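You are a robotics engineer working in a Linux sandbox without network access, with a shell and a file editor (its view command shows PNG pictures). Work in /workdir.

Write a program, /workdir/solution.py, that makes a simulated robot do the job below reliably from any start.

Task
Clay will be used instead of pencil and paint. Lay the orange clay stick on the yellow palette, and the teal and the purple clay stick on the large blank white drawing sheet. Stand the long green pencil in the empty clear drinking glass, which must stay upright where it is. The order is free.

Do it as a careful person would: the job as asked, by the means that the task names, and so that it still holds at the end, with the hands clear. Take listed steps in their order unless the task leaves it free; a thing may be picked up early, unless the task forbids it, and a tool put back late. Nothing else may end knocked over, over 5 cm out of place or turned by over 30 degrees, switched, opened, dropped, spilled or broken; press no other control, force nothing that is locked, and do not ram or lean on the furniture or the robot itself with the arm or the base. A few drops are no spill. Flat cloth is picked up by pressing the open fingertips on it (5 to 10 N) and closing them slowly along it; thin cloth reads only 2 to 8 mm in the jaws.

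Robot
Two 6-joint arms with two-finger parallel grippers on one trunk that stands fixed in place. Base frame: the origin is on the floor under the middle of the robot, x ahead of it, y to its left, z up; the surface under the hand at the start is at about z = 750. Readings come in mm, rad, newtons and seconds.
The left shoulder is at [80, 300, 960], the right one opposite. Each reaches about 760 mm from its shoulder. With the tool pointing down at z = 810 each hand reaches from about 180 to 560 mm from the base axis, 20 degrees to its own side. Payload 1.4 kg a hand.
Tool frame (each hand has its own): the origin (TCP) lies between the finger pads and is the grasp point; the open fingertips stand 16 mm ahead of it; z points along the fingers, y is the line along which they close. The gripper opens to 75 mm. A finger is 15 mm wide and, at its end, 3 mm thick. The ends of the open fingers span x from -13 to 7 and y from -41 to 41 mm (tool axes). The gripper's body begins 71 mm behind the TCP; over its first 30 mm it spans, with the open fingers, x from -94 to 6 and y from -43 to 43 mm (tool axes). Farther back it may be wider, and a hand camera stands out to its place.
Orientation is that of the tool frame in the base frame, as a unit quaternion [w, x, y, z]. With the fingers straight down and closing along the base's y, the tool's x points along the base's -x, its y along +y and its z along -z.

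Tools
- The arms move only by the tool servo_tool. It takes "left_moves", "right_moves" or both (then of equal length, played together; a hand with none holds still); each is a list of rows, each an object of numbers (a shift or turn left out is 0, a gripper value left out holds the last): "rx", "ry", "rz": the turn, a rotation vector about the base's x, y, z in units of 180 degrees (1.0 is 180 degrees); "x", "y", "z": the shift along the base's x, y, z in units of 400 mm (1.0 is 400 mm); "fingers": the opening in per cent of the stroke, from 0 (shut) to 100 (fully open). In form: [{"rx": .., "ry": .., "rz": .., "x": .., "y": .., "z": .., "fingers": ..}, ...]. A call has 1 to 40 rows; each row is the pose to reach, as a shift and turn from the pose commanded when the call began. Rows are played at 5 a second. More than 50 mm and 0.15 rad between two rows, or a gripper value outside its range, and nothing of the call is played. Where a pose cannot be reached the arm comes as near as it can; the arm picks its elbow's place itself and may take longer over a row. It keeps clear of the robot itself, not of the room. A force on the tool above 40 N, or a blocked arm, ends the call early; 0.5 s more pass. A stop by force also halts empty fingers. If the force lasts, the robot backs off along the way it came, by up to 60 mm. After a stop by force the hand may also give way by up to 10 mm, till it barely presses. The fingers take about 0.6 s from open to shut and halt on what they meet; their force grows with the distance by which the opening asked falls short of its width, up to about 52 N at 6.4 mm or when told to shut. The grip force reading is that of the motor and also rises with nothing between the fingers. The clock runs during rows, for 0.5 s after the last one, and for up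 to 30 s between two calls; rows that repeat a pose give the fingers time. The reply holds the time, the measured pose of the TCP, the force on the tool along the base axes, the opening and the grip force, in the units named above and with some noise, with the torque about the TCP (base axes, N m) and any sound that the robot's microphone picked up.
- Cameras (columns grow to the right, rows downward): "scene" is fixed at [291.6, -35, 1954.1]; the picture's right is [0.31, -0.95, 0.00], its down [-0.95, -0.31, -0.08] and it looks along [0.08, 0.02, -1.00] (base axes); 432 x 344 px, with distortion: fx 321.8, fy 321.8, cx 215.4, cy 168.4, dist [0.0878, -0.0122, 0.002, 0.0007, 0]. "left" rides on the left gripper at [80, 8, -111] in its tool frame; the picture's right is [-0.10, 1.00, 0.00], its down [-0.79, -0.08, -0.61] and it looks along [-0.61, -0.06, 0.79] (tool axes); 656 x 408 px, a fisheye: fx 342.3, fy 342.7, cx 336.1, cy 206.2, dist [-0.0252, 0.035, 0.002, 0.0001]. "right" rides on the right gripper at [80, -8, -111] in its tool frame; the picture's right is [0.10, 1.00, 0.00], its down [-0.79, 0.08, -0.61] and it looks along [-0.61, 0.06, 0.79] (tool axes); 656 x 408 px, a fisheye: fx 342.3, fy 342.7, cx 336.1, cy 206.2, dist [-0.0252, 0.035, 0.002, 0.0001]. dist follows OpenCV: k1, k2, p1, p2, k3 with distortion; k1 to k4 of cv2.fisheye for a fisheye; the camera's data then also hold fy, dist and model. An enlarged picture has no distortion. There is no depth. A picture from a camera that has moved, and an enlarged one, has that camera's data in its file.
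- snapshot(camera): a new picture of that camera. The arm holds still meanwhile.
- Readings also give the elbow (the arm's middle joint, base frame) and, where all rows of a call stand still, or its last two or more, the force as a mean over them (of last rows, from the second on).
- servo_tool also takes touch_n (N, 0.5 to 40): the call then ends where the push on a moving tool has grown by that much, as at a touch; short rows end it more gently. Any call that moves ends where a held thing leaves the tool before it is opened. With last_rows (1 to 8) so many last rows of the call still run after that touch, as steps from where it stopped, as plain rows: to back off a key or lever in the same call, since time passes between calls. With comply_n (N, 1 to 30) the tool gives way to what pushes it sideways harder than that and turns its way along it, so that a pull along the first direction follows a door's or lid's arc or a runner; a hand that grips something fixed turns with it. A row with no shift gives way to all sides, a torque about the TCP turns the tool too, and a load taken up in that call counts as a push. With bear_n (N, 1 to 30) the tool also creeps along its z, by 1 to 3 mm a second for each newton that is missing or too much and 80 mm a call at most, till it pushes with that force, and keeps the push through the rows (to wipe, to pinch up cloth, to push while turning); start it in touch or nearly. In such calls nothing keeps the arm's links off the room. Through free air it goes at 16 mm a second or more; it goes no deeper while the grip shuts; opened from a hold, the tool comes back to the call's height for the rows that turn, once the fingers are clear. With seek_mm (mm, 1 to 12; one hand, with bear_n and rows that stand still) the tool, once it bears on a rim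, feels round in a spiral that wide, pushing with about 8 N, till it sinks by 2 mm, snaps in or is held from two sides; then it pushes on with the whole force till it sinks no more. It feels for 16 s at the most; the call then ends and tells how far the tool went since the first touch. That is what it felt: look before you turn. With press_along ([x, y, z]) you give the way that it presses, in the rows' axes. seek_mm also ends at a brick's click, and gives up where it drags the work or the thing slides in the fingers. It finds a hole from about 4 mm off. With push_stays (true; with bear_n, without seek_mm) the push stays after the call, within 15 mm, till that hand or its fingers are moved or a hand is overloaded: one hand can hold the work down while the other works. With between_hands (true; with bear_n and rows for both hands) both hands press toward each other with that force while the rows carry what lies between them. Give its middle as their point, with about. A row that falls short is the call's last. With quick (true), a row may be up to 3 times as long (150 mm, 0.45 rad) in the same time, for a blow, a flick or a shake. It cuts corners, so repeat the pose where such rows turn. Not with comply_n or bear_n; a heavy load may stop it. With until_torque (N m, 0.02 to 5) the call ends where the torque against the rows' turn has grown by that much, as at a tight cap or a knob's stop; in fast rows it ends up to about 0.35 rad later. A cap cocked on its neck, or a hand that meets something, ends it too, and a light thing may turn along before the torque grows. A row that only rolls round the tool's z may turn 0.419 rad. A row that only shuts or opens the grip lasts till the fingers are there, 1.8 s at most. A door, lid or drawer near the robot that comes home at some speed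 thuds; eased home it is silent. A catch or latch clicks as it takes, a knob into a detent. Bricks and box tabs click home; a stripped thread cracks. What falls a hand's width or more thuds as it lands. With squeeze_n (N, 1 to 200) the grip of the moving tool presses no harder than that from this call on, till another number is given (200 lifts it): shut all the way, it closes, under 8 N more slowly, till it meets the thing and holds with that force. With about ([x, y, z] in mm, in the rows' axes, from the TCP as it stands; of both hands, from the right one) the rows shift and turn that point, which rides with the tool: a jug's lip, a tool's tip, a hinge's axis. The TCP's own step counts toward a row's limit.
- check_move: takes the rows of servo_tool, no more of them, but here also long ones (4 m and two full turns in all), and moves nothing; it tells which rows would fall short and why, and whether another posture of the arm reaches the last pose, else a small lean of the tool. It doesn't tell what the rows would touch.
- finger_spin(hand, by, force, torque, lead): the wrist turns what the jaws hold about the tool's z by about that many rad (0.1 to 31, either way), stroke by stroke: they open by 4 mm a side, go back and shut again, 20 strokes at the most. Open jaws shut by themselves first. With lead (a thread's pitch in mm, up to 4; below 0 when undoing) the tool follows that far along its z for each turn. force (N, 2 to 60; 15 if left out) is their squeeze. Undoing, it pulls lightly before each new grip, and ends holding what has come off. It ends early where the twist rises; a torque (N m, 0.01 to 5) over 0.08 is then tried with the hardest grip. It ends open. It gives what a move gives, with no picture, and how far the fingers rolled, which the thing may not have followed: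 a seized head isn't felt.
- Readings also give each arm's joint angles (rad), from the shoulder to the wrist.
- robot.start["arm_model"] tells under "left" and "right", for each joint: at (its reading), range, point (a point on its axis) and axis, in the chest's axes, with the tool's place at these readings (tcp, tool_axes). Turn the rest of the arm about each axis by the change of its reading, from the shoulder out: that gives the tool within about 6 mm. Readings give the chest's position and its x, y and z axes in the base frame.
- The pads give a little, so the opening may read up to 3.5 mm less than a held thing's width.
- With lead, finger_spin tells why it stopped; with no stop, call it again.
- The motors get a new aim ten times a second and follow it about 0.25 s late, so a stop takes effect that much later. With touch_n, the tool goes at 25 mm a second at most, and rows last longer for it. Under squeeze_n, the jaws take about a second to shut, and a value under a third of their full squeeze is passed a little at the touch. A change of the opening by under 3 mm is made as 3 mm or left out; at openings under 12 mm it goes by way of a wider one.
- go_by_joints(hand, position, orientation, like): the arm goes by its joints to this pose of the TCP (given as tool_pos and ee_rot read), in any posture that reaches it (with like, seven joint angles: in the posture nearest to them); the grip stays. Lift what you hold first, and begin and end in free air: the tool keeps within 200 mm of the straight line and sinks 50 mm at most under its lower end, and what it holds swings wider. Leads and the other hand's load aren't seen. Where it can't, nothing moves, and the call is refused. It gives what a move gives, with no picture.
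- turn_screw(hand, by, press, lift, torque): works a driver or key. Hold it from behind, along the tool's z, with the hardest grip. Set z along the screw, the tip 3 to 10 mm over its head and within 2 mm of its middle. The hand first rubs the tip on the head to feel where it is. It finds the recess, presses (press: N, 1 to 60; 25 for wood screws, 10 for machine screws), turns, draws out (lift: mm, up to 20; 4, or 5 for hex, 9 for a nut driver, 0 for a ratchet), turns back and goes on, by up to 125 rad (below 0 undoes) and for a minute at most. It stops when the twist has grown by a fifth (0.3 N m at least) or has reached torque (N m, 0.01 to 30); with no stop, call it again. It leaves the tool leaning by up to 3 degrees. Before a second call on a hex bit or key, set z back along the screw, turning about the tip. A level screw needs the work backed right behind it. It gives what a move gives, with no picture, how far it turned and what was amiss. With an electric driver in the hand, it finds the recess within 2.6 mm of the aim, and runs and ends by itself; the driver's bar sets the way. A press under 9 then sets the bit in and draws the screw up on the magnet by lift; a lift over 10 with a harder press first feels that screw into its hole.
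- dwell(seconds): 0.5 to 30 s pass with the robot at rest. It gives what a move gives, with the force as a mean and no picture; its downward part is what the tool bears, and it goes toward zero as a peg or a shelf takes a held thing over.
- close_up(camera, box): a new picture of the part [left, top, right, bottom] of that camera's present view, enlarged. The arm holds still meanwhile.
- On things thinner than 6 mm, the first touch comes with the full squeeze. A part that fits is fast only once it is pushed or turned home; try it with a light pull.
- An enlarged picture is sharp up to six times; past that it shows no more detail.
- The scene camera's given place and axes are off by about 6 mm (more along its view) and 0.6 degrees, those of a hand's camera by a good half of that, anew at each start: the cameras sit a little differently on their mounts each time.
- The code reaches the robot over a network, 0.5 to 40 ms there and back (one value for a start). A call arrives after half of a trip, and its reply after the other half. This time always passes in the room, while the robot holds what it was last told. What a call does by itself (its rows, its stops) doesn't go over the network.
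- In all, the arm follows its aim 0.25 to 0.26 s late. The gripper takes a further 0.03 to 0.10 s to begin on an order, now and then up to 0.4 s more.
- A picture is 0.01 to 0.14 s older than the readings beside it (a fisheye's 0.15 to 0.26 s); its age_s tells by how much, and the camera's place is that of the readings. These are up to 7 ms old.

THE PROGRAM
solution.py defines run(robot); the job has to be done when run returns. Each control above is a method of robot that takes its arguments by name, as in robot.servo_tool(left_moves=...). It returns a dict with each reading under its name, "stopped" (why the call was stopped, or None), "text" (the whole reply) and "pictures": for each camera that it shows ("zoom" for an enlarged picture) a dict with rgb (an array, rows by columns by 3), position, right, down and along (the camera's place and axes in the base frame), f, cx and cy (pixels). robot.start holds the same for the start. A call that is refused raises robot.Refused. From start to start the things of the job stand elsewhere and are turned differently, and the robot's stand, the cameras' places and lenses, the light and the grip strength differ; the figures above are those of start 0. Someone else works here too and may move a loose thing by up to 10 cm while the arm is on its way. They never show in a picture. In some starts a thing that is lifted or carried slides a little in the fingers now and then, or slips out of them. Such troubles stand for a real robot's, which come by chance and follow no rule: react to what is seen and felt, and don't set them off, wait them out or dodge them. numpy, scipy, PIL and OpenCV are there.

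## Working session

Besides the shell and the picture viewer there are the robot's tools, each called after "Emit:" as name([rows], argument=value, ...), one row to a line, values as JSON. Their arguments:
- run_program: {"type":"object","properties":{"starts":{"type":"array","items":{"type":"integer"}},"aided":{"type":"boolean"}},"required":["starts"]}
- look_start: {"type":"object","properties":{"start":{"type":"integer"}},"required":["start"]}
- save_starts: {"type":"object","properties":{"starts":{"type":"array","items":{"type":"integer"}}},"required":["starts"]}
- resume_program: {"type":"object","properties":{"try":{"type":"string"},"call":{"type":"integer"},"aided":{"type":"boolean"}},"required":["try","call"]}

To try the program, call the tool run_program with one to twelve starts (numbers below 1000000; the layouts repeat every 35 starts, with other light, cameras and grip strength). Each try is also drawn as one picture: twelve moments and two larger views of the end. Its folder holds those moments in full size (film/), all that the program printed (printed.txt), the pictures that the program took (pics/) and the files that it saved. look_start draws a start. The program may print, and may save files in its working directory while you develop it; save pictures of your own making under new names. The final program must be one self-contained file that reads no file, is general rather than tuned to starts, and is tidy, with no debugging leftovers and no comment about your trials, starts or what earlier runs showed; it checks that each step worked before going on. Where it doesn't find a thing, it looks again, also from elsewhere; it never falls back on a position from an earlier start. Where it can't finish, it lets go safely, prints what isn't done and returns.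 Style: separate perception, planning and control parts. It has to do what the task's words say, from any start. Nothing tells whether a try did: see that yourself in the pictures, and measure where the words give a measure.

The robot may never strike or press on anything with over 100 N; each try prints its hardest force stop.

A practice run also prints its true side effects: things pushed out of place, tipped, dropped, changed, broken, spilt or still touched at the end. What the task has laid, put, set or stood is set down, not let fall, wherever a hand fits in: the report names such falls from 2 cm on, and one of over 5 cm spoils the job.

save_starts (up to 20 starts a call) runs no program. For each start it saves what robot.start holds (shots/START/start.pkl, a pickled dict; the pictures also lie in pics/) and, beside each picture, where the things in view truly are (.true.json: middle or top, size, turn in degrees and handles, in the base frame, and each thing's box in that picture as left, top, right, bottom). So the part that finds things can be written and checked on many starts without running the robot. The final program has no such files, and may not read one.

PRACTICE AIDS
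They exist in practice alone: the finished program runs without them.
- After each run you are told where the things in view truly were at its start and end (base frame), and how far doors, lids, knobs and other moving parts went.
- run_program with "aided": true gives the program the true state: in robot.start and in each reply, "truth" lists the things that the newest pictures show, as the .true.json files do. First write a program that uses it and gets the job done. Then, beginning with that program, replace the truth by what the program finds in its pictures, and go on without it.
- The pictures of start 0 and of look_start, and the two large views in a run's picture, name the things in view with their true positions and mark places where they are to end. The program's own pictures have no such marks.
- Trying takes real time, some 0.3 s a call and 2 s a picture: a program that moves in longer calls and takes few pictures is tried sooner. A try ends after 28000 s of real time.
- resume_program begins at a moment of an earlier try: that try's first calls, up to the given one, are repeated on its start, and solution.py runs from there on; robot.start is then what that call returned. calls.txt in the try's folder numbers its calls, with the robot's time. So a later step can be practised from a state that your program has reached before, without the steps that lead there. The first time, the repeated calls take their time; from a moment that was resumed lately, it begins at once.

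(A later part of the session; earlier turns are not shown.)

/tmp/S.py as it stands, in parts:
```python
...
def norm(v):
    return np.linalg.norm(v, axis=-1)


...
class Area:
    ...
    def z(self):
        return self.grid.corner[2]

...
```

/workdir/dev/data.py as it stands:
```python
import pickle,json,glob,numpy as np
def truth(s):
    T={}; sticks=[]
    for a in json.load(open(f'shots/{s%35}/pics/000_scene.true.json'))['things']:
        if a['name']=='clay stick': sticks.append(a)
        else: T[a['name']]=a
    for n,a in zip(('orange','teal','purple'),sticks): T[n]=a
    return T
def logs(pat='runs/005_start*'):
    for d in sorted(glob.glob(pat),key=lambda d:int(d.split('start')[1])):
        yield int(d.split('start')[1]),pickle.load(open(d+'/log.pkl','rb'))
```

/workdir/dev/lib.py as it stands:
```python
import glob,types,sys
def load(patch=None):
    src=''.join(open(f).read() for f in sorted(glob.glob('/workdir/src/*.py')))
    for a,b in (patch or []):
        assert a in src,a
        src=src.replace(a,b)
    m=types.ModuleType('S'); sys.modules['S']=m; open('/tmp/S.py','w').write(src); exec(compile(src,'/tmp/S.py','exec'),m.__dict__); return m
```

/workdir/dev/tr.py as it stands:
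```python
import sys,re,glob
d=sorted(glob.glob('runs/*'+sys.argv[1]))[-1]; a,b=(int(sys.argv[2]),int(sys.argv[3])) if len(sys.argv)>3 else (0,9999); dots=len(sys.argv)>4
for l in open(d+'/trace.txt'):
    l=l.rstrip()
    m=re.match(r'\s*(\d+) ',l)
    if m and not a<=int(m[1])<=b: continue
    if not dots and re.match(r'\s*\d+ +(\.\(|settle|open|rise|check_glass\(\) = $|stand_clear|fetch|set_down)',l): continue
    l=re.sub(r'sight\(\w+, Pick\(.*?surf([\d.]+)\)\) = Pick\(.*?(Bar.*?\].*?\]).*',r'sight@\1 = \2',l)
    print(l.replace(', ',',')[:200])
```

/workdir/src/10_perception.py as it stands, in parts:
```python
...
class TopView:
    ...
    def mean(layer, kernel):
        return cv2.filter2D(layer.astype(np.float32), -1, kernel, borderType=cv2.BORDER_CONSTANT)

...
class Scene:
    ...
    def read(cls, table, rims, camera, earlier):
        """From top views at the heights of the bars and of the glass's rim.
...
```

```bash
cd /workdir && cat dev/hook.py && python dev/tr.py 013_start112 0 110 d | cut -c1-190 | tail -70
```

```text
# ---- dev hook (not in the final file)
import pickle as _pk, time as _tm, functools as _ft, traceback as _tb
_T=[]; _LOG=[]; _D=[0]
def _f(v):
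    if isinstance(v,Pose):
        if v.p.ndim>1: return f"path->{_f(v[-1])}"
        z=v.R[:,2]; return f"P{np.round(v.p,1).tolist()}tilt{np.degrees(np.arccos(np.clip(-z[2],-1,1))):.0f}"
    if isinstance(v,Pick): g=v.grip; return f"Pick({v.colour},{v.hand},cost{v.cost:.1f},c{v.clearance:.0f},{_f(v.bar)},s{g.slide:.0f} p{np.degrees(g.pitch):.0f} r{np.degrees(g.roll):.0f} y{np.degrees(g.yaw):.0f} m{g.margin:.0f} surf{v.surface:.1f})"
    if isinstance(v,Bar): return f"Bar{np.round(v.centre,1).tolist()}{np.round(v.axis,2).tolist()}"
    if isinstance(v,Vessel): return f"V{np.round(v.foot[:2],1).tolist()}"
    if isinstance(v,Hand): return v.name
    if isinstance(v,Goal): return f"Goal({v.cost:.1f},{_f(v.pose)})"
    if isinstance(v,Insertion): return f"Ins(az{np.degrees(v.azimuth):.0f} lean{np.round(np.degrees(v.lean[:2]))} swing{np.degrees(v.swing):.0f} tilt{np.round(np.degrees(v.tilt[:2]))})"
    if isinstance(v,Scene): return ' '.join([f"{k[:2]}{np.round(b.centre[:2]).tolist()}" for k,b in v.bars.items()]+[f"{k[:2]}{np.round(a.middle[:2]).tolist()}" for k,a in v.areas.items()]+[_f(v.glass),*map(_f,v.jugs),f"stands={v.pencil_stands}"])
    if isinstance(v,np.ndarray): return str(np.round(v,1).tolist()) if v.size<7 else f"arr{v.shape}"
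    if isinstance(v,(float,np.floating)): return f"{v:.1f}"
    if v is None or isinstance(v,(str,int,bool,np.bool_)): return str(v)
    return type(v).__name__
def _say(s): _T.append(f"{len(_LOG):3} "+' '*_D[0]+s)
def _wrap(fn,name,after=None,skip=1):
    @_ft.wraps(fn)
    def w(*a,**k):
        _say(f"{name}({', '.join(map(_f,a[skip:]))})"); _D[0]+=1; n=len(_T)
        try: r=fn(*a,**k)
        except Trouble as e: _say(f"!! {e}"); raise
        finally: _D[0]-=1
        s=(_f(r) if r is not None else '')+(' '+after(*a) if after else '')
        if len(_T)==n: _T[-1]+=' = '+s
        elif s: _say(f" = {s}")
        return r
    return w
for _c,_ns in ((Job,'travel stand_clear search_for_bar search_for_sheet overlook put_back sight check_glass recalibrate choose fetch set_down lay_stick stand_pencil aim_pencil wind_up nudge'),(Hand,'settle touch_down rise_to'),(Planner,'')):
    for _n in _ns.split():
        if hasattr(_c,_n): setattr(_c,_n,_wrap(getattr(_c,_n),_n))
Job.survey=_wrap(Job.survey,'survey',lambda j:_f(j.scene))
Job.measure_pencil=_wrap(Job.measure_pencil,'measure',lambda j,h:f"{_f(h.load)} low {_f(h.load.in_base(h.pose).at(93.5))} {_f(j.scene.glass)}")
Hand.grip=_wrap(Hand.grip,'grip',lambda h,l:f"gap {h.gap} F {h.link.readings[h.name+'_gripper_force']}")
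Hand.set_opening=_wrap(Hand.set_opening,'open',lambda h,l:f"gap {h.gap}")
Hand.follow=_wrap(Hand.follow,'.',lambda h,p,*a:f"err{_f(h.pose.p-np.reshape(p.p,(-1,3))[-1])} at z{h.pose.p[2]} F{h.link.readings[h.name+'_wrist_force']} gap {h.gap}")
find_pencil_end=_wrap(find_pencil_end,'find_end')
class _Proxy:
    def __init__(s,r): s._r=r; s.start=r.start; s.Refused=r.Refused
    def __getattr__(s,n):
        def call(**k):
            r=getattr(s._r,n)(**k); c={a:b for a,b in r.items() if a!='pictures'}
            c['pictures']={a:{x:y for x,y in p.items() if x!='rgb'} for a,p in (r.get('pictures') or {}).items()}
            _LOG.append((n,k,c)); return r
        return call
_run=run
def run(robot):
    t=_tm.time()
    try: _run(_Proxy(robot))
    except Exception: _T.append(_tb.format_exc()); print(_T[-1][-700:])
    finally:
        open('trace.txt','w').write('\n'.join(_T)); _pk.dump(_LOG,open('log.pkl','wb')); print(f"calls {len(_LOG)} real {_tm.time()-t:.0f}s")
 56    .(P[441.8,155.8,807.4]tilt12,8.0) =  err[0.1,-0.2,0.3] at z807.7 F[-3.5,2.0,-0.8] gap 36.7
 57 survey()
 57  stand_clear(arr(249,3))
 57   .(path->P[269.9,299.7,985.0]tilt0) =  err[2.1,-4.2,3.3] at z988.3 F[-2.8,1.5,-3.4] gap 36.7
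 64  =  or[472.0,-202.0] te[585.0,22.0] pu[441.0,146.0] gr[493.0,-50.0] pa[289.0,-364.0] sh[406.0,96.0] V[610.0,-120.0] V[566.6,-411.5] stands=False
 64 choose() = Pick(orange,right,cost1.3,c50,Bar[471.8,-202.5,755.0][0.76,-0.65,-0.0],s0 p12 r0 y0 m13 surf750.0)
 64 fetch(Pick(orange,right,cost1.3,c50,Bar[471.8,-202.5,755.0][0.76,-0.65,-0.0],s0 p12 r0 y0 m13 surf750.0))
 64  open(65.0) =  gap 65.0
 65  travel(right,P[456.7,-189.7,847.6]tilt12)
 65   .(path->P[456.7,-189.7,847.6]tilt12) =  err[-1.9,2.8,1.3] at z848.9 F[-8.3,-1.4,-0.3] gap 65.0
 66   = 0
 66  sight@750.0 = Bar[476.1,-204.5,753.9][0.75,-0.66,0.0]
 67  check_glass() =
 68  open(45.0) =  gap 45.1
 69  settle(P[470.0,-199.2,791.7]tilt12,4)
 69   .(P[470.0,-199.2,791.7]tilt12,8.0) =  err[3.6,1.1,3.1] at z794.8 F[0.2,1.0,2.0] gap 45.1
 70   .(P[470.0,-199.2,791.7]tilt12,8.0) =  err[1.8,0.2,-0.1] at z791.6 F[-1.4,0.3,0.6] gap 45.1
 71  sight@748.9 = Bar[472.8,-203.7,754.5][0.77,-0.64,0.0]
 72  touch_down(P[468.8,-200.3,766.6]tilt12,4.5)
 72   settle(P[468.8,-200.3,776.6]tilt12,3.5)
 72    .(P[468.8,-200.3,776.6]tilt12,8.0) =  err[-0.7,-0.4,0.4] at z777.0 F[0.3,1.4,2.3] gap 45.1
 73   .(P[468.4,-200.5,774.0]tilt12,8.0) =  err[-0.4,-0.3,-0.2] at z773.8 F[-0.7,0.2,0.4] gap 45.1
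 74   .(P[468.4,-200.6,770.8]tilt12,8.0) =  err[0.4,-0.3,0.1] at z770.9 F[-1.9,0.3,1.8] gap 45.1
 75   .(P[468.8,-200.6,767.9]tilt12,8.0) =  err[-0.2,-0.3,-0.2] at z767.7 F[-1.0,0.0,1.3] gap 45.1
 76   .(P[468.7,-200.6,764.7]tilt12,8.0) =  err[0.1,0.0,2.1] at z766.8 F[-3.4,-0.4,3.5] gap 44.8
 77   .(P[468.8,-200.6,763.8]tilt12,8.0) =  err[0.1,-0.1,3.0] at z766.8 F[-1.2,-0.4,4.2] gap 44.8
 78   .(P[468.9,-200.7,771.9]tilt12,8.0) =  err[0.0,0.2,-4.7] at z767.2 F[3.9,1.4,2.1] gap 45.1
 79   = 0.2
 79  sight@749.7 = Bar[472.2,-203.0,755.3][0.77,-0.64,0.0]
 80  recalibrate([0.4,-0.5,0.3]) =
 80  rise_to(767.8)
 80   .(P[468.9,-200.5,769.2]tilt12,8.0) =  err[0.0,-0.2,-2.0] at z767.2 F[-0.2,0.3,1.4] gap 45.1
 81   .(P[468.9,-200.7,769.2]tilt12,8.0) =  err[0.0,0.0,-1.9] at z767.3 F[-1.8,0.1,-0.1] gap 45.1
 82   .(P[468.9,-200.7,769.3]tilt12,8.0) =  err[-0.3,0.0,-1.9] at z767.4 F[-0.3,0.2,-0.4] gap 45.1
 83   .(P[468.6,-200.7,769.4]tilt12,8.0) =  err[-0.4,-0.1,-1.9] at z767.5 F[2.0,0.4,-1.8] gap 45.1
 84  grip(Bar[-1.6,0.0,12.7][0.98,0.0,-0.21]) =  gap 18.8 F 3.8
 86  settle(P[464.7,-201.1,807.7]tilt11,7)
 86   .(P[464.7,-201.1,807.7]tilt11,8.0) =  err[-2.6,-0.8,-6.2] at z801.5 F[-0.4,-0.7,-2.6] gap 18.8
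 87 lay_stick(right)
 87  travel(right,P[291.8,-351.5,811.1]tilt12)
 87   .(path->P[291.8,-351.5,811.1]tilt12) =  err[3.8,1.4,6.5] at z817.6 F[2.6,2.1,-1.4] gap 18.8
 88   = 0
 89  check_glass() =
 90  set_down(right,P[291.8,-351.5,779.1]tilt12)
 90   touch_down(P[291.8,-351.5,779.1]tilt12,2.0)
 90    settle(P[291.8,-351.5,789.1]tilt12,3.5)
 90     .(P[291.8,-351.5,789.1]tilt12,8.0) =  err[1.5,-1.2,3.6] at z792.7 F[0.3,1.1,1.2] gap 18.8
 91     .(P[291.8,-351.5,789.1]tilt12,8.0) =  err[-3.8,0.9,-2.5] at z786.6 F[-2.4,1.2,-0.7] gap 18.8
 92     .(P[291.8,-351.5,789.1]tilt12,8.0) =  err[-0.4,-0.2,-0.9] at z788.2 F[-2.1,0.0,-1.2] gap 18.8
 93    .(P[291.6,-351.6,785.2]tilt12,8.0) =  err[1.5,-0.7,2.5] at z787.7 F[-3.2,1.1,1.7] gap 18.8
 94    .(P[293.1,-352.3,784.7]tilt12,8.0) =  err[1.8,-0.1,0.2] at z784.9 F[-1.7,0.9,2.9] gap 18.8
 95    .(P[293.4,-352.0,781.9]tilt12,8.0) =  err[1.4,-0.5,0.5] at z782.4 F[0.2,-0.2,2.4] gap 18.8
 96    .(P[293.3,-352.0,779.4]tilt12,8.0) =  err[-0.1,0.1,0.0] at z779.4 F[0.4,-0.7,0.6] gap 18.8
 97    .(P[292.5,-351.7,776.4]tilt12,8.0) =  err[1.2,0.1,1.8] at z778.2 F[0.8,0.0,2.7] gap 18.8
 98    .(P[293.7,-351.6,775.2]tilt12,8.0) =  err[0.1,-0.8,1.3] at z776.5 F[-0.1,0.1,6.2] gap 18.8
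 99    .(P[292.8,-352.0,773.5]tilt12,8.0) =  err[0.9,-0.1,1.3] at z774.8 F[0.7,-0.1,7.8] gap 18.5
100    .(P[292.8,-351.8,771.8]tilt12,8.0) =  err[0.9,-0.4,0.8] at z772.6 F[-1.1,0.6,7.8] gap 18.5
101    .(P[292.8,-351.9,769.6]tilt13,8.0) =  err[1.1,0.3,-0.3] at z769.3 F[1.1,-1.3,6.4] gap 18.5
102    .(P[292.9,-351.6,766.3]tilt13,8.0) =  err[1.1,-0.5,1.9] at z768.2 F[-0.9,0.8,8.4] gap 18.5
103    .(P[294.0,-352.1,765.2]tilt13,8.0) =  err[-0.1,-0.2,2.6] at z767.8 F[-2.4,0.5,16.3] gap 18.5
104    .(P[293.9,-352.3,772.3]tilt13,8.0) =  err[0.1,0.2,-4.2] at z768.1 F[-0.8,-0.4,8.3] gap 18.5
105    = -11.3
105   open(36.5) =  gap 26.6
106   settle(P[293.7,-352.3,809.3]tilt13,7)
106    .(P[293.7,-352.3,809.3]tilt13,8.0) =  err[-10.6,2.9,-11.0] at z798.3 F[-0.8,1.0,-2.4] gap 26.6
107    .(P[293.7,-352.3,809.3]tilt13,8.0) =  err[1.0,0.1,-0.6] at z808.7 F[-0.5,-0.2,-2.4] gap 26.9
108 survey()
108  stand_clear(arr(242,3))
108   .(path->P[269.9,299.7,985.0]tilt0) =  err[-0.4,0.1,2.1] at z987.1 F[3.5,-1.2,1.9] gap 36.7
109   .(path->P[238.0,-411.6,985.0]tilt0) =  err[2.9,0.7,-0.4] at z984.6 F[-1.6,1.7,-2.0] gap 26.9
```

```bash
cd /workdir && python dev/tr.py 013_start118 230 440 | cut -c1-200 | head -90; cat runs/013_start118/printed.txt
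```

```text
235   =  gr[545.0,-63.0] or[346.0,-343.0] te[453.0,137.0] pu[502.0,192.0] pa[331.0,-351.0] sh[444.0,131.0] V[651.2,-98.8] V[611.5,-385.1] stands=False
235  recalibrate([17.4,25.6,0.0]) =
235  travel(right,P[464.5,-81.1,838.6]tilt32)
236   = 0
236  sight@750.0 = Bar[557.4,-43.2,755.2][0.93,0.38,0.0]
237  check_glass() =
240  sight@751.7 = Bar[551.9,-44.3,758.0][0.92,0.38,0.0]
241  touch_down(P[487.3,-71.0,771.8]tilt32,4.5)
250   = 0.3
250  sight@754.8 = Bar[546.3,-44.6,761.2][0.92,0.39,0.0]
254  sight@757.7 = Bar[546.1,-44.9,763.5][0.92,0.38,0.0]
255  touch_down(P[481.5,-71.8,777.3]tilt32,4.5)
266   = -5.2
266  sight@754.8 = Bar[546.1,-45.8,762.2][0.92,0.39,0.0]
267  recalibrate([-17.0,-6.0,7.2]) =
267  grip(Bar[-51.1,0.0,48.2][-0.85,0.0,0.53]) =  gap 6.6 F 37.4
271 stand_pencil(right)
271  aim_pencil(right)
271   check_glass() =
272   travel(right)
272    !! there is no clear way
272   !! there is no clear way
272  !! there is no clear way
273 survey()
281  =  or[346.0,-323.0] te[454.0,156.0] pu[503.0,211.0] gr[270.0,-515.0] pa[331.0,-332.0] sh[445.0,151.0] V[651.2,-80.0] V[611.3,-364.7] stands=False
281 stand_pencil(right)
281  aim_pencil(right)
281   check_glass() =
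282   travel(right)
282    !! there is no clear way
282   !! there is no clear way
282  !! there is no clear way
283 survey()
291  =  or[346.0,-323.0] te[454.0,156.0] pu[503.0,211.0] pa[331.0,-332.0] sh[445.0,151.0] V[651.2,-80.0] V[611.0,-364.5] stands=False
291 stand_pencil(right)
291  aim_pencil(right)
291   check_glass() =
292   travel(right)
292    !! there is no clear way
292   !! there is no clear way
292  !! there is no clear way
293 survey()
301  =  or[346.0,-323.0] te[454.0,156.0] pu[503.0,211.0] gr[264.0,-507.0] pa[331.0,-332.0] sh[445.0,151.0] V[651.2,-80.0] V[611.6,-364.9] stands=False
301 put_back(right)
301  travel(right,P[482.5,-72.4,812.1]tilt32)
302   = 0
302   touch_down(P[482.5,-72.4,772.1]tilt32,2.0)
309    = -0.2
312 survey()
320  =  or[346.0,-323.0] te[454.0,156.0] pu[503.0,211.0] gr[541.0,-40.0] pa[331.0,-332.0] sh[445.0,151.0] V[651.2,-80.0] V[611.4,-364.5] stands=False
320 choose() = Pick(green,left,cost44.8,c58,Bar[541.4,-39.7,755.0][-0.91,-0.42,-0.0],s62 p0 r7 y0 m13 surf750.0)
321  travel(left,P[484.1,-55.2,847.4]tilt7)
322   = 0
322  sight@750.0 = Bar[538.7,-84.2,753.6][-0.92,-0.39,0.0]
323  survey()
331   =  gr[541.0,-40.0] or[346.0,-323.0] te[454.0,156.0] pu[503.0,211.0] pa[331.0,-332.0] sh[445.0,151.0] V[651.2,-80.0] V[611.4,-364.9] stands=False
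331  recalibrate([-3.5,-42.6,0.0]) =
331  travel(left,P[480.9,-97.7,847.4]tilt7)
331   !! there is no clear way
331  !! there is no clear way
331 survey()
338  =  gr[538.0,-82.0] or[343.0,-366.0] te[450.0,114.0] pu[499.0,169.0] pa[328.0,-375.0] sh[442.0,109.0] V[647.5,-122.5] V[608.3,-407.6] stands=False
338 choose() = Pick(green,right,cost47.8,c93,Bar[538.0,-82.2,755.0][0.91,0.42,0.0],s-62 p40 r0 y0 m13 surf750.0)
339  travel(right,P[432.8,-130.7,832.4]tilt40)
340   = 0
340  sight@750.0 = Bar[567.0,-32.0,754.8][0.93,0.36,0.0]
341  survey()
349   =  gr[538.0,-82.0] or[343.0,-366.0] te[450.0,114.0] pu[499.0,169.0] pa[328.0,-374.0] sh[441.0,107.0] V[647.5,-122.5] V[608.0,-407.7] stands=False
349  !! things round the pencil are not where they were
349 survey()
356  =  gr[538.0,-82.0] or[343.0,-366.0] te[450.0,114.0] pu[499.0,169.0] pa[328.0,-375.0] sh[442.0,109.0] V[647.5,-122.5] V[607.3,-407.9] stands=False
356 choose() = Pick(green,right,cost49.8,c93,Bar[537.8,-82.3,755.0][0.91,0.42,0.0],s-62 p40 r0 y0 m13 surf750.0)
357  travel(right,P[432.6,-130.8,832.4]tilt40)
358   = 0
358  sight@750.0 = Bar[569.9,-24.2,754.6][0.93,0.37,0.0]
359  survey()
367   =  gr[538.0,-82.0] or[343.0,-366.0] te[450.0,114.0] pu[499.0,169.0] pa[328.0,-375.0] sh[442.0,109.0] V[647.5,-122.5] V[607.8,-408.1] stands=False
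367  !! things round the pencil are not where they were
367 survey()
374  =  gr[538.0,-82.0] or[343.0,-366.0] te[450.0,114.0] pu[499.0,169.0] pa[328.0,-375.0] sh[442.0,109.0] V[647.5,-122.5] V[607.8,-407.8] stands=False
374 choose() = Pick(green,left,cost52.1,c55,Bar[538.0,-82.2,755.0][-0.91,-0.42,-0.0],s62 p-24 r7 y0 m13 surf750.0)
375  travel(left,P[450.9,-112.3,845.2]tilt25)
376   = 0
376  sight@750.0 = Bar[536.9,-75.6,753.9][-0.92,-0.4,0.0]
377  check_glass() =
381  sight@750.4 = Bar[535.7,-67.3,754.4][-0.91,-0.41,0.0]
382  touch_down(P[477.4,-91.8,770.6]tilt25,4.5)
388   = 2.3
388  sight@753.1 = Bar[535.8,-66.1,756.8][-0.92,-0.4,0.0]
389  recalibrate([-2.7,17.1,1.8]) =
Looking again, as the fingers did not get hold of it.
Looking again, as there is no clear way.
Looking again, as there is no clear way.
Looking again, as there is no clear way.
Looking again, as there is no clear way.
Looking again, as things round the pencil are not where they were.
Looking again, as things round the pencil are not where they were.
calls 424 real 700s
```

```bash
cd /workdir && cat > dev/offs.py <<'E'
import glob,re,numpy as np
same=[];other=[];first=[]
for d in sorted(glob.glob('runs/0*_start*')):
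    if d<'runs/009': continue
    try: L=open(d+'/trace.txt').read().split('\n')
    except: continue
    cum=np.zeros(2); hand=None; out=[]; last=''; col=''
    for i,l in enumerate(L):
        m=re.search(r'choose\(\) = Pick\((\w+),(\w+)',l)
        if m: col,hand=m[1],m[2]
        m=re.search(r'recalibrate\(\[([-\d., ]+)\]',l)
        if m:
            cum=cum+np.array(eval(m[1]))[:2]
            if 'sight' in L[i-1] or 'sight' in L[i-2] and 'survey' not in L[i-1]: out.append((hand,col,cum.copy()))
    print(d[5:],' '.join(f"{h[0].upper()}{c[0]}({v[0]:.0f},{v[1]:.0f})" for h,c,v in out))
    if out: first.append(out[0][2])
    for k in range(1,len(out)):
        prev_same=[o for o in out[:k] if o[0]==out[k][0]]
        if prev_same: same.append((out[k][2],prev_same[-1][2],out[k-1][2]))
        else: other.append((out[k][2],out[k-1][2]))
rms=lambda a:np.sqrt((np.array(a)**2).sum(1).mean())
print('first',rms(first),np.max(np.linalg.norm(first,axis=1)))
print('same hand',rms([a-b for a,b,c in same]),'vs last any',rms([a-c for a,b,c in same]),'vs zero',rms([a for a,b,c in same]),len(same))
for k in (0,.3,.5,.7,1): print('other hand',k,rms([a-k*b for a,b in other]),len(other), 'same',rms([a-k*b for a,b,c in same]))
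E
python dev/offs.py
```

```text
009_start13 
009_start3 
009_start34 
009_start57 
010_start35 
010_start57 
010_start69 
010_start71 
010_start75 
010_start94 
011_start104 Lp(-34,20) Lo(-14,-2) Lt(-21,16) Lg(-8,3)
011_start106 Lp(-0,-3) Lt(-6,-2) Lo(-11,2) Rg(-11,7)
011_start57 Lp(16,19) Lo(10,31) Lt(11,22) Lg(20,29)
011_start70 Lp(4,-9) Lt(-0,-10) Ro(-0,-4) Rg(12,9)
011_start72 Lp(-13,20) Lt(-16,16) Ro(-5,22) Rg(-7,27) Rg(-6,25) Rg(-7,26) Rg(-7,26)
011_start76 Lp(-10,-3) Lt(-10,-4) Ro(-0,-3) Rg(0,-4) Rg(1,-3)
011_start91 Lp(-13,-0) Lt(-11,-11) Ro(-8,-0) Rg(-16,8)
011_start96 Lp(-8,-1) Lt(-11,-4) Ro(-2,-7) Rg(-4,-1)
012_start101 Lp(-10,1) Lt(-13,-1) Ro(-11,25) Rg(-4,21)
012_start102 Lp(10,-7) Ro(7,2) Lt(12,-8) Rg(16,-6) Rg(16,-6) Rg(16,-6)
012_start107 Lp(-4,-7) Lt(-5,-13) Ro(-1,-3) Rg(1,-3)
012_start139 Lp(-11,14) Lo(5,0) Lt(-0,11) Lg(11,1)
012_start84 Lp(-2,-3) Ro(6,-14) Lt(1,-7) Rg(14,-11)
012_start86 Lp(-7,-0) Ro(-2,3) Lt(-5,-4) Lg(-3,-10)
012_start89 Lp(-5,-11) Ro(-5,-6) Lt(-0,-11) Rg(-1,-2)
012_start90 Lp(-12,-12) Ro(-12,-9) Lt(-12,-11) Rg(-10,-9)
012_start92 Lp(-9,-12) Lo(-11,-0) Lt(-11,-6) Lg(-6,0)
012_start93 Lp(2,15) Lt(1,11) Ro(-2,11) Rg(3,19)
013_start112 Lp(-5,-1) Ro(-5,-1) Lt(-3,2) Rg(-0,6) Ro(-9,-2)
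013_start118 Lp(11,7) Ro(12,13) Lt(10,-3) Lt(8,-1) Rg(9,18) Lg(3,-7)
013_start125 Lp(-6,2) Ro(-6,6) Lt(-5,-1) Rg(3,7)
013_start131 Lp(-8,1) Lt(-8,-5) Ro(-3,-5) Rg(1,4)
013_start136 Lp(2,2) Lt(2,-10) Ro(0,10) Rg(12,13)
013_start137 Lp(12,7) Ro(12,9) Lt(8,4) Rg(13,12)
013_start141 Lp(1,5) Lt(-1,5) Lo(-5,8) Lg(3,13)
013_start79 Lp(-14,17) Ro(-8,14) Lt(-12,18) Lg(-5,15)
first 14.864568093805639 39.46200704475128
same hand 9.208666866302933 vs last any 10.436162362117834 vs zero 15.415271845173736 66
other hand 0 12.4775417298059 21 same 15.415271845173736
other hand 0.3 10.249761205116183 21 same 11.962657110839345
other hand 0.5 9.376014230852194 21 same 10.162052479989494
other hand 0.7 9.167701326889288 21 same 9.053879881525429
other hand 1 10.156864908125183 21 same 9.208666866302933
```

```bash
cd /workdir && cat dev/t_pen.py; sed -n 1,40p dev/t_plan.py; nproc; grep -h "choose() = Pick(green" runs/013_start118/trace.txt | head -1 | cut -c1-150
```

```text
import sys,time; sys.path.insert(0,'dev')
import lib,fake,numpy as np
from data import truth
from multiprocessing import Pool
S=lib.load()
def one(s):
    st,A,cam=fake.setup(S,s); o=[]; t0=time.time()
    for sh in ((0,0,0),(22,0,0),(15,20,0),(15,-20,0)):
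        sc=fake.scene(S,truth(s)).shifted(np.array(sh,float)); sc=S.replace(sc,bars={'green':sc.bars['green']}); P=fake.planners(S,A,cam,sc); best=None
        for h in S.HANDS: best=P[h].best_pick('green',lambda p:0,best.cost if best else np.inf) or best
        if best:
            g=best.grip; f=[P[best.hand].finish_cost(S.replace(best,grip=S.replace(g,slide=g.slide+d))) for d in (-6,6)]
            o.append(f"{best.hand[0]} {best.cost:4.1f} c{best.clearance:2.0f} p{np.degrees(g.pitch):.0f} r{np.degrees(g.roll):.0f} s{g.slide:.0f} f{max(f):.0f}".ljust(32))
        else: o.append('NONE'.ljust(32))
    return f'{s:2} '+''.join(o)+f'{(time.time()-t0)/4:.1f}'
if __name__=='__main__': print('\n'.join(Pool(2).map(one,eval(sys.argv[1]))))
import sys,time; sys.path.insert(0,'dev')
import lib,fake,numpy as np
from data import truth
S=lib.load()
for s in eval(sys.argv[1]):
    st,A,cam=fake.setup(S,s); sc=fake.scene(S,truth(s)); P=fake.planners(S,A,cam,sc); o=[]; t0=time.time()
    for c in S.GOALS:
        best=None
        for h in S.HANDS:
            best=P[h].best_pick(c,lambda p:0,best.cost if best else np.inf) or best
        if best: g=best.grip; o.append(f"{c[:2]}:{best.hand[0]} {best.cost:4.1f} c{best.clearance:2.0f} p{np.degrees(g.pitch):.0f} r{np.degrees(g.roll):.0f} s{g.slide:.0f} y{np.degrees(g.yaw):.0f} m{g.margin:.0f}".ljust(37))
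        else: o.append((c[:2]+' NONE').ljust(37))
    print(f'{s:2}',''.join(o),round(time.time()-t0,1))
2
224 choose() = Pick(green,right,cost48.6,c75,Bar[544.6, -62.9, 755.0][0.9, 0.43, 0.0],s-62 p32 r0 y0 m13 surf750.0)
```

```bash
cd /workdir && cat > dev/tds.py <<'E'
import glob,re,sys,numpy as np
rows=[]
for d in sorted(glob.glob('runs/0*_start*')):
    if d<'runs/'+(sys.argv[1] if len(sys.argv)>1 else '011'): continue
    L=open(d+'/trace.txt').read().split('\n'); col=hand=''; phase=''
    i=0
    for i,l in enumerate(L):
        m=re.search(r'choose\(\) = Pick\((\w+),(\w+)',l)
        if m: col,hand=m[1],m[2]; phase='pick'
        if 'lay_stick' in l or 'stand_pencil' in l: phase='put'
        if 'put_back' in l: phase='back'
        m=re.search(r'^ *(\d+) ( *)touch_down\(P\[([-\d.]+), ([-\d.]+), ([-\d.]+)\]',l)
        if m:
            gz=float(m[5]); ind=len(m[2]); seq=[]; res=None
            for k in L[i+1:]:
                mm=re.match(r' *\d+ ( *)(.*)',k)
                if len(mm[1])==ind+1 and mm[2].startswith('.('):
                    q=re.search(r'at z([\d.]+) F\[.*?, .*?, ([-\d.]+)\]',k); seq.append((float(q[1])-gz,float(q[2])))
                if mm[2].startswith('= ') or mm[2].startswith('!!'):
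                    if len(mm[1])<=ind+1: res=mm[2]; break
            rows.append((d[5:],phase,col,hand,gz,res,seq))
if __name__=='__main__':
  for ph,cols in (('put',('orange',)),('put',('teal','purple')),('put',('green',)),('pick',('orange','teal','purple','green'))):
    v=[float(r[5][2:]) for r in rows if r[1]==ph and r[2] in cols and r[5] and r[5][0]=='=']
    print(ph,cols,len(v),np.round(np.percentile(v,[0,5,25,50,75,95,100]),1))
  for r in rows:
    if r[1]=='put' and r[2]=='orange': print(r[0][4:],r[3][0],' '.join(f"{h:.0f}:{f:.0f}" for h,f in r[6][:-1]))
E
python dev/tds.py
```

```text
put ('orange',) 27 [-11.3  -5.2  -1.7   0.2   1.8   3.6   6.6]
put ('teal', 'purple') 52 [-2.5 -1.4  0.2  1.9  4.   7.8 10. ]
put ('green',) 25 [-21.7 -18.4 -11.9  -7.2  -1.9  10.8  13.9]
pick ('orange', 'teal', 'purple', 'green') 127 [-9.2 -5.  -1.   0.7  2.5  4.6  9.3]
start104 l 6:0 4:2 3:4 3:4
start106 l 8:1 5:0 4:2 4:2 3:4
start57 l 5:2 3:1 2:3 1:4
start70 r 10:2 7:2 4:4 3:4 1:6 0:6
start72 r 8:1 6:1 2:3 2:2 1:4
start76 r 7:1 4:3 1:0 -2:2 -5:2 -6:3
start91 r 7:2 4:3 2:2 -1:2 -2:4 -3:8
start96 r 7:1 4:2 1:1 -1:3 -1:4
start101 r 6:1 3:4 2:6 1:8
start102 r 7:1 5:2 3:2 -0:1 -2:2 -3:6
start107 r 10:0 8:2 5:2 3:2 -0:3 -1:5
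start139 l 11:1 9:2 4:1 4:2 4:3
start84 r 6:1 4:1 1:-0 -1:2 -1:7
start86 r 5:2 2:1 0:2 -1:2 -1:6
start89 r 5:4 3:2 1:2 -1:5 -1:9
start90 r 9:2 6:1 3:2 0:2 -1:3 -2:5 -4:6
start92 l 11:2 7:1 4:2 2:2 2:4
start93 r 10:3 7:0 3:2 1:2 0:6
start112 r 9:2 6:3 3:2 0:1 -1:3 -3:6 -4:8 -6:8 -10:6 -11:8 -11:16
start112 r 9:2 9:2 8:5 7:5 7:5
start118 r 7:2 4:2 1:1 0:5
start125 r 9:2 6:1 4:2 0:2 -1:3 -2:4
start131 r 7:0 4:1 1:2 -1:3 -2:4
start136 r 10:2 7:2 4:2 3:5 2:7
start137 r 6:1 3:2 -0:-1 -2:2 -2:6
start141 l 8:-0 5:2 4:3 4:3 3:4
start79 r 8:2 5:2 3:4 2:6 2:8
```

```bash
cd /workdir && python - <<'E'
import sys; sys.argv=['x','011']; sys.path.insert(0,'dev')
from tds import rows
for r in rows:
    s=r[6][:-1]
    if len(s)>8 or (s and s[-1][1]<3): print(r[0],r[1],r[2],r[3][0],' '.join(f"{h:.0f}:{f:.0f}" for h,f in r[6]))
E
python dev/tr.py 013_start118 128 160 d | cut -c1-130
```

```text
011_start106 put green r 9:3 9:2 8:4 8:2 8:3 9:0
011_start57 put green l 7:1 3:1 -1:1 -3:2 -5:2 -8:1 -12:3 -14:3 -16:2 -16:3 -16:2
011_start70 put green r 6:-0 3:1 -1:2 -3:1 -6:2 -9:1 -12:2 -14:1 -16:2 -17:3 -16:2
011_start72 pick teal l 10:1 7:0 6:2 5:0 4:1 2:3 -0:2 -1:4 -1:4 -0:3
011_start76 put teal l 6:2 1:2 -1:2 -1:3 -1:1
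011_start76 put green r 8:1 5:2 2:1 -0:2 -4:2 -7:2 -7:3 -7:1
011_start96 put green r 10:1 6:2 2:3 -2:1 -3:1 -7:2 -9:2 -10:3 -10:2 -10:3 -10:0
012_start102 put green r 5:2 3:2 -1:4 -4:2 -7:2 -10:3 -12:2 -15:2 -15:4 -15:1
012_start139 put green l 6:2 3:1 0:1 -2:1 -6:2 -6:3 -6:1
012_start84 put teal l 7:3 5:2 2:3 0:-0 -0:3 -0:1
012_start84 put green r 6:4 4:2 0:1 -2:1 -6:2 -8:2 -11:2 -14:2 -17:2 -18:2 -19:3 -19:1
012_start89 put green r 9:1 4:1 2:1 -1:1 -4:2 -8:1 -9:2 -10:2 -10:4 -10:1
012_start93 put green r 6:1 4:1 1:1 -3:2 -5:2 -8:3 -10:2 -11:2 -11:3 -11:1
013_start112 put purple l 5:1 2:0 -0:1 -0:3 -0:2
013_start112 put orange r 9:2 6:3 3:2 0:1 -1:3 -3:6 -4:8 -6:8 -10:6 -11:8 -11:16 -11:8
013_start112 put green r 10:1 8:2 5:1 1:1 -2:1 -4:1 -6:1 -8:4 -8:3 -8:1
013_start118 pick purple l 11:-2 11:-2 10:1 9:1 8:1 7:1 0:1 -2:3 -2:2 -3:3 -2:0
013_start118 pick teal l 8:-2 8:-0 7:0 7:-0 6:0 6:-0 6:2 7:-2
013_start118 pick teal l 8:-2 8:-1 8:-1 9:1 9:0 9:2 9:2 12:-1
013_start118 pick teal l 10:2 8:0 6:1 2:1 -1:1 -3:2 -6:2 -8:2 -9:3 -9:4 -9:2
013_start125 pick teal l 7:-0 8:-0 9:1 9:0 10:0 8:1 6:2 1:2 1:2 1:4 1:0
013_start125 put green r 12:2 6:1 1:2 -6:-0 -6:1 -9:1 -11:1 -11:1 -11:2 -12:2 -12:4 -11:-0
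013_start131 pick purple l 9:-2 9:-1 9:1 9:2 8:1 6:1 1:2 0:3 0:4 1:2
013_start131 put green r 7:1 4:1 0:1 -3:1 -6:1 -8:1 -12:2 -13:2 -17:2 -20:2 -21:2 -21:2 -22:3 -21:2
013_start136 pick purple l 10:-1 10:-1 8:-1 7:1 4:0 0:0 -0:1 -2:2 -4:2 -4:3 -4:5 -4:2
013_start136 pick teal l 9:0 9:-1 6:-0 4:0 -1:-1 -2:1 -2:1 -2:2 -2:3 -2:-1
013_start136 put green r 6:1 6:1 5:0 3:2 -1:2 -4:1 -8:2 -10:1 -13:2 -14:3 -15:3 -14:1
013_start137 put purple l 7:1 3:1 2:4 2:3 2:1
013_start79 put green l 8:2 5:1 2:2 1:1 -3:2 -5:2 -6:2 -7:2 -7:4 -7:2
132   =  te[626.0,65.0] or[349.0,-329.0] pu[501.0,206.0] gr[548.0,-49.0] pa[334.0,-337.0] sh[447.0,144.0] V[653.8,-85.0] V[614.0,-
132  recalibrate([11.4,-30.8,0.0]) =
132  travel(left,P[587.6,75.9,838.6]tilt32)
132   .(path->P[587.6,75.9,838.6]tilt32) =  err[0.3,3.3,3.9] at z842.5 F[-7.2,3.0,0.0] gap 65.1
133   = 0
133  sight@750.0 = Bar[635.3,36.8,760.9][0.76,-0.65,0.0]
134  check_glass() =
135  open(45.0) =  gap 46.2
136  settle(P[608.3,60.2,797.0]tilt32,4)
136   .(P[608.3,60.2,797.0]tilt32,8.0) =  err[1.9,0.0,1.8] at z798.8 F[-7.3,3.3,0.6] gap 46.2
137  sight@755.9 = Bar[627.2,42.6,766.8][0.75,-0.66,0.0]
138  touch_down(P[605.8,61.3,779.0]tilt32,4.5)
138   settle(P[605.8,61.3,789.0]tilt32,3.5)
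138    .(P[605.8,61.3,789.0]tilt32,8.0) =  err[-3.1,1.4,-9.9] at z779.1 F[6.6,-2.7,-0.5] gap 46.2
139    .(P[605.8,61.3,789.0]tilt32,8.0) =  err[-2.6,-0.4,-8.4] at z780.6 F[6.8,-2.2,-1.6] gap 46.2
140    .(P[605.8,61.3,789.0]tilt32,8.0) =  err[-1.1,-0.7,-2.3] at z786.7 F[9.5,-4.2,-3.0] gap 46.2
141   .(P[605.3,61.0,783.7]tilt32,8.0) =  err[0.4,0.9,2.9] at z786.6 F[3.8,-0.7,-1.9] gap 46.2
142   .(P[605.7,61.9,783.6]tilt32,8.0) =  err[1.0,-0.8,3.3] at z786.9 F[4.2,-0.8,-0.5] gap 46.2
143   .(P[606.7,61.1,783.9]tilt32,8.0) =  err[1.2,0.2,2.3] at z786.2 F[4.5,-2.0,0.1] gap 46.2
144   .(P[607.9,61.3,783.2]tilt32,8.0) =  err[0.9,-0.5,2.8] at z786.0 F[6.4,-1.9,-0.5] gap 46.2
145   .(P[608.8,60.8,783.0]tilt33,8.0) =  err[0.1,0.1,2.3] at z785.3 F[1.9,-1.2,0.5] gap 46.2
146   .(P[608.9,60.9,782.3]tilt33,8.0) =  err[1.8,0.0,3.1] at z785.4 F[9.1,-4.1,-0.2] gap 46.2
147   .(P[610.7,60.9,782.4]tilt33,8.0) =  err[1.3,-2.2,2.5] at z784.9 F[-4.9,2.1,2.0] gap 46.2
148   .(P[612.0,58.7,803.7]tilt34,8.0) =  err[-6.0,2.7,-17.9] at z785.8 F[-3.5,1.6,-2.2] gap 46.2
149   = 5.9
149  sight@767.6 = Bar[624.3,48.2,773.1][0.76,-0.65,0.0]
150  recalibrate([-13.2,14.5,18.1]) =
150  rise_to(785.9)
150   .(P[606.0,61.4,787.8]tilt32,8.0) =  err[0.7,-0.4,0.2] at z788.0 F[10.7,-4.3,-3.4] gap 46.2
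151  grip(Bar[-12.6,0.0,22.3][-0.85,0.0,0.53])
153   !! the fingers did not get hold of it
153  !! the fingers did not get hold of it
153 survey()
153  stand_clear(arr(230,3))
153   .(path->P[270.0,300.0,985.0]tilt0) =  err[4.3,-3.4,8.6] at z993.6 F[2.7,-0.1,1.7] gap 0.0
```

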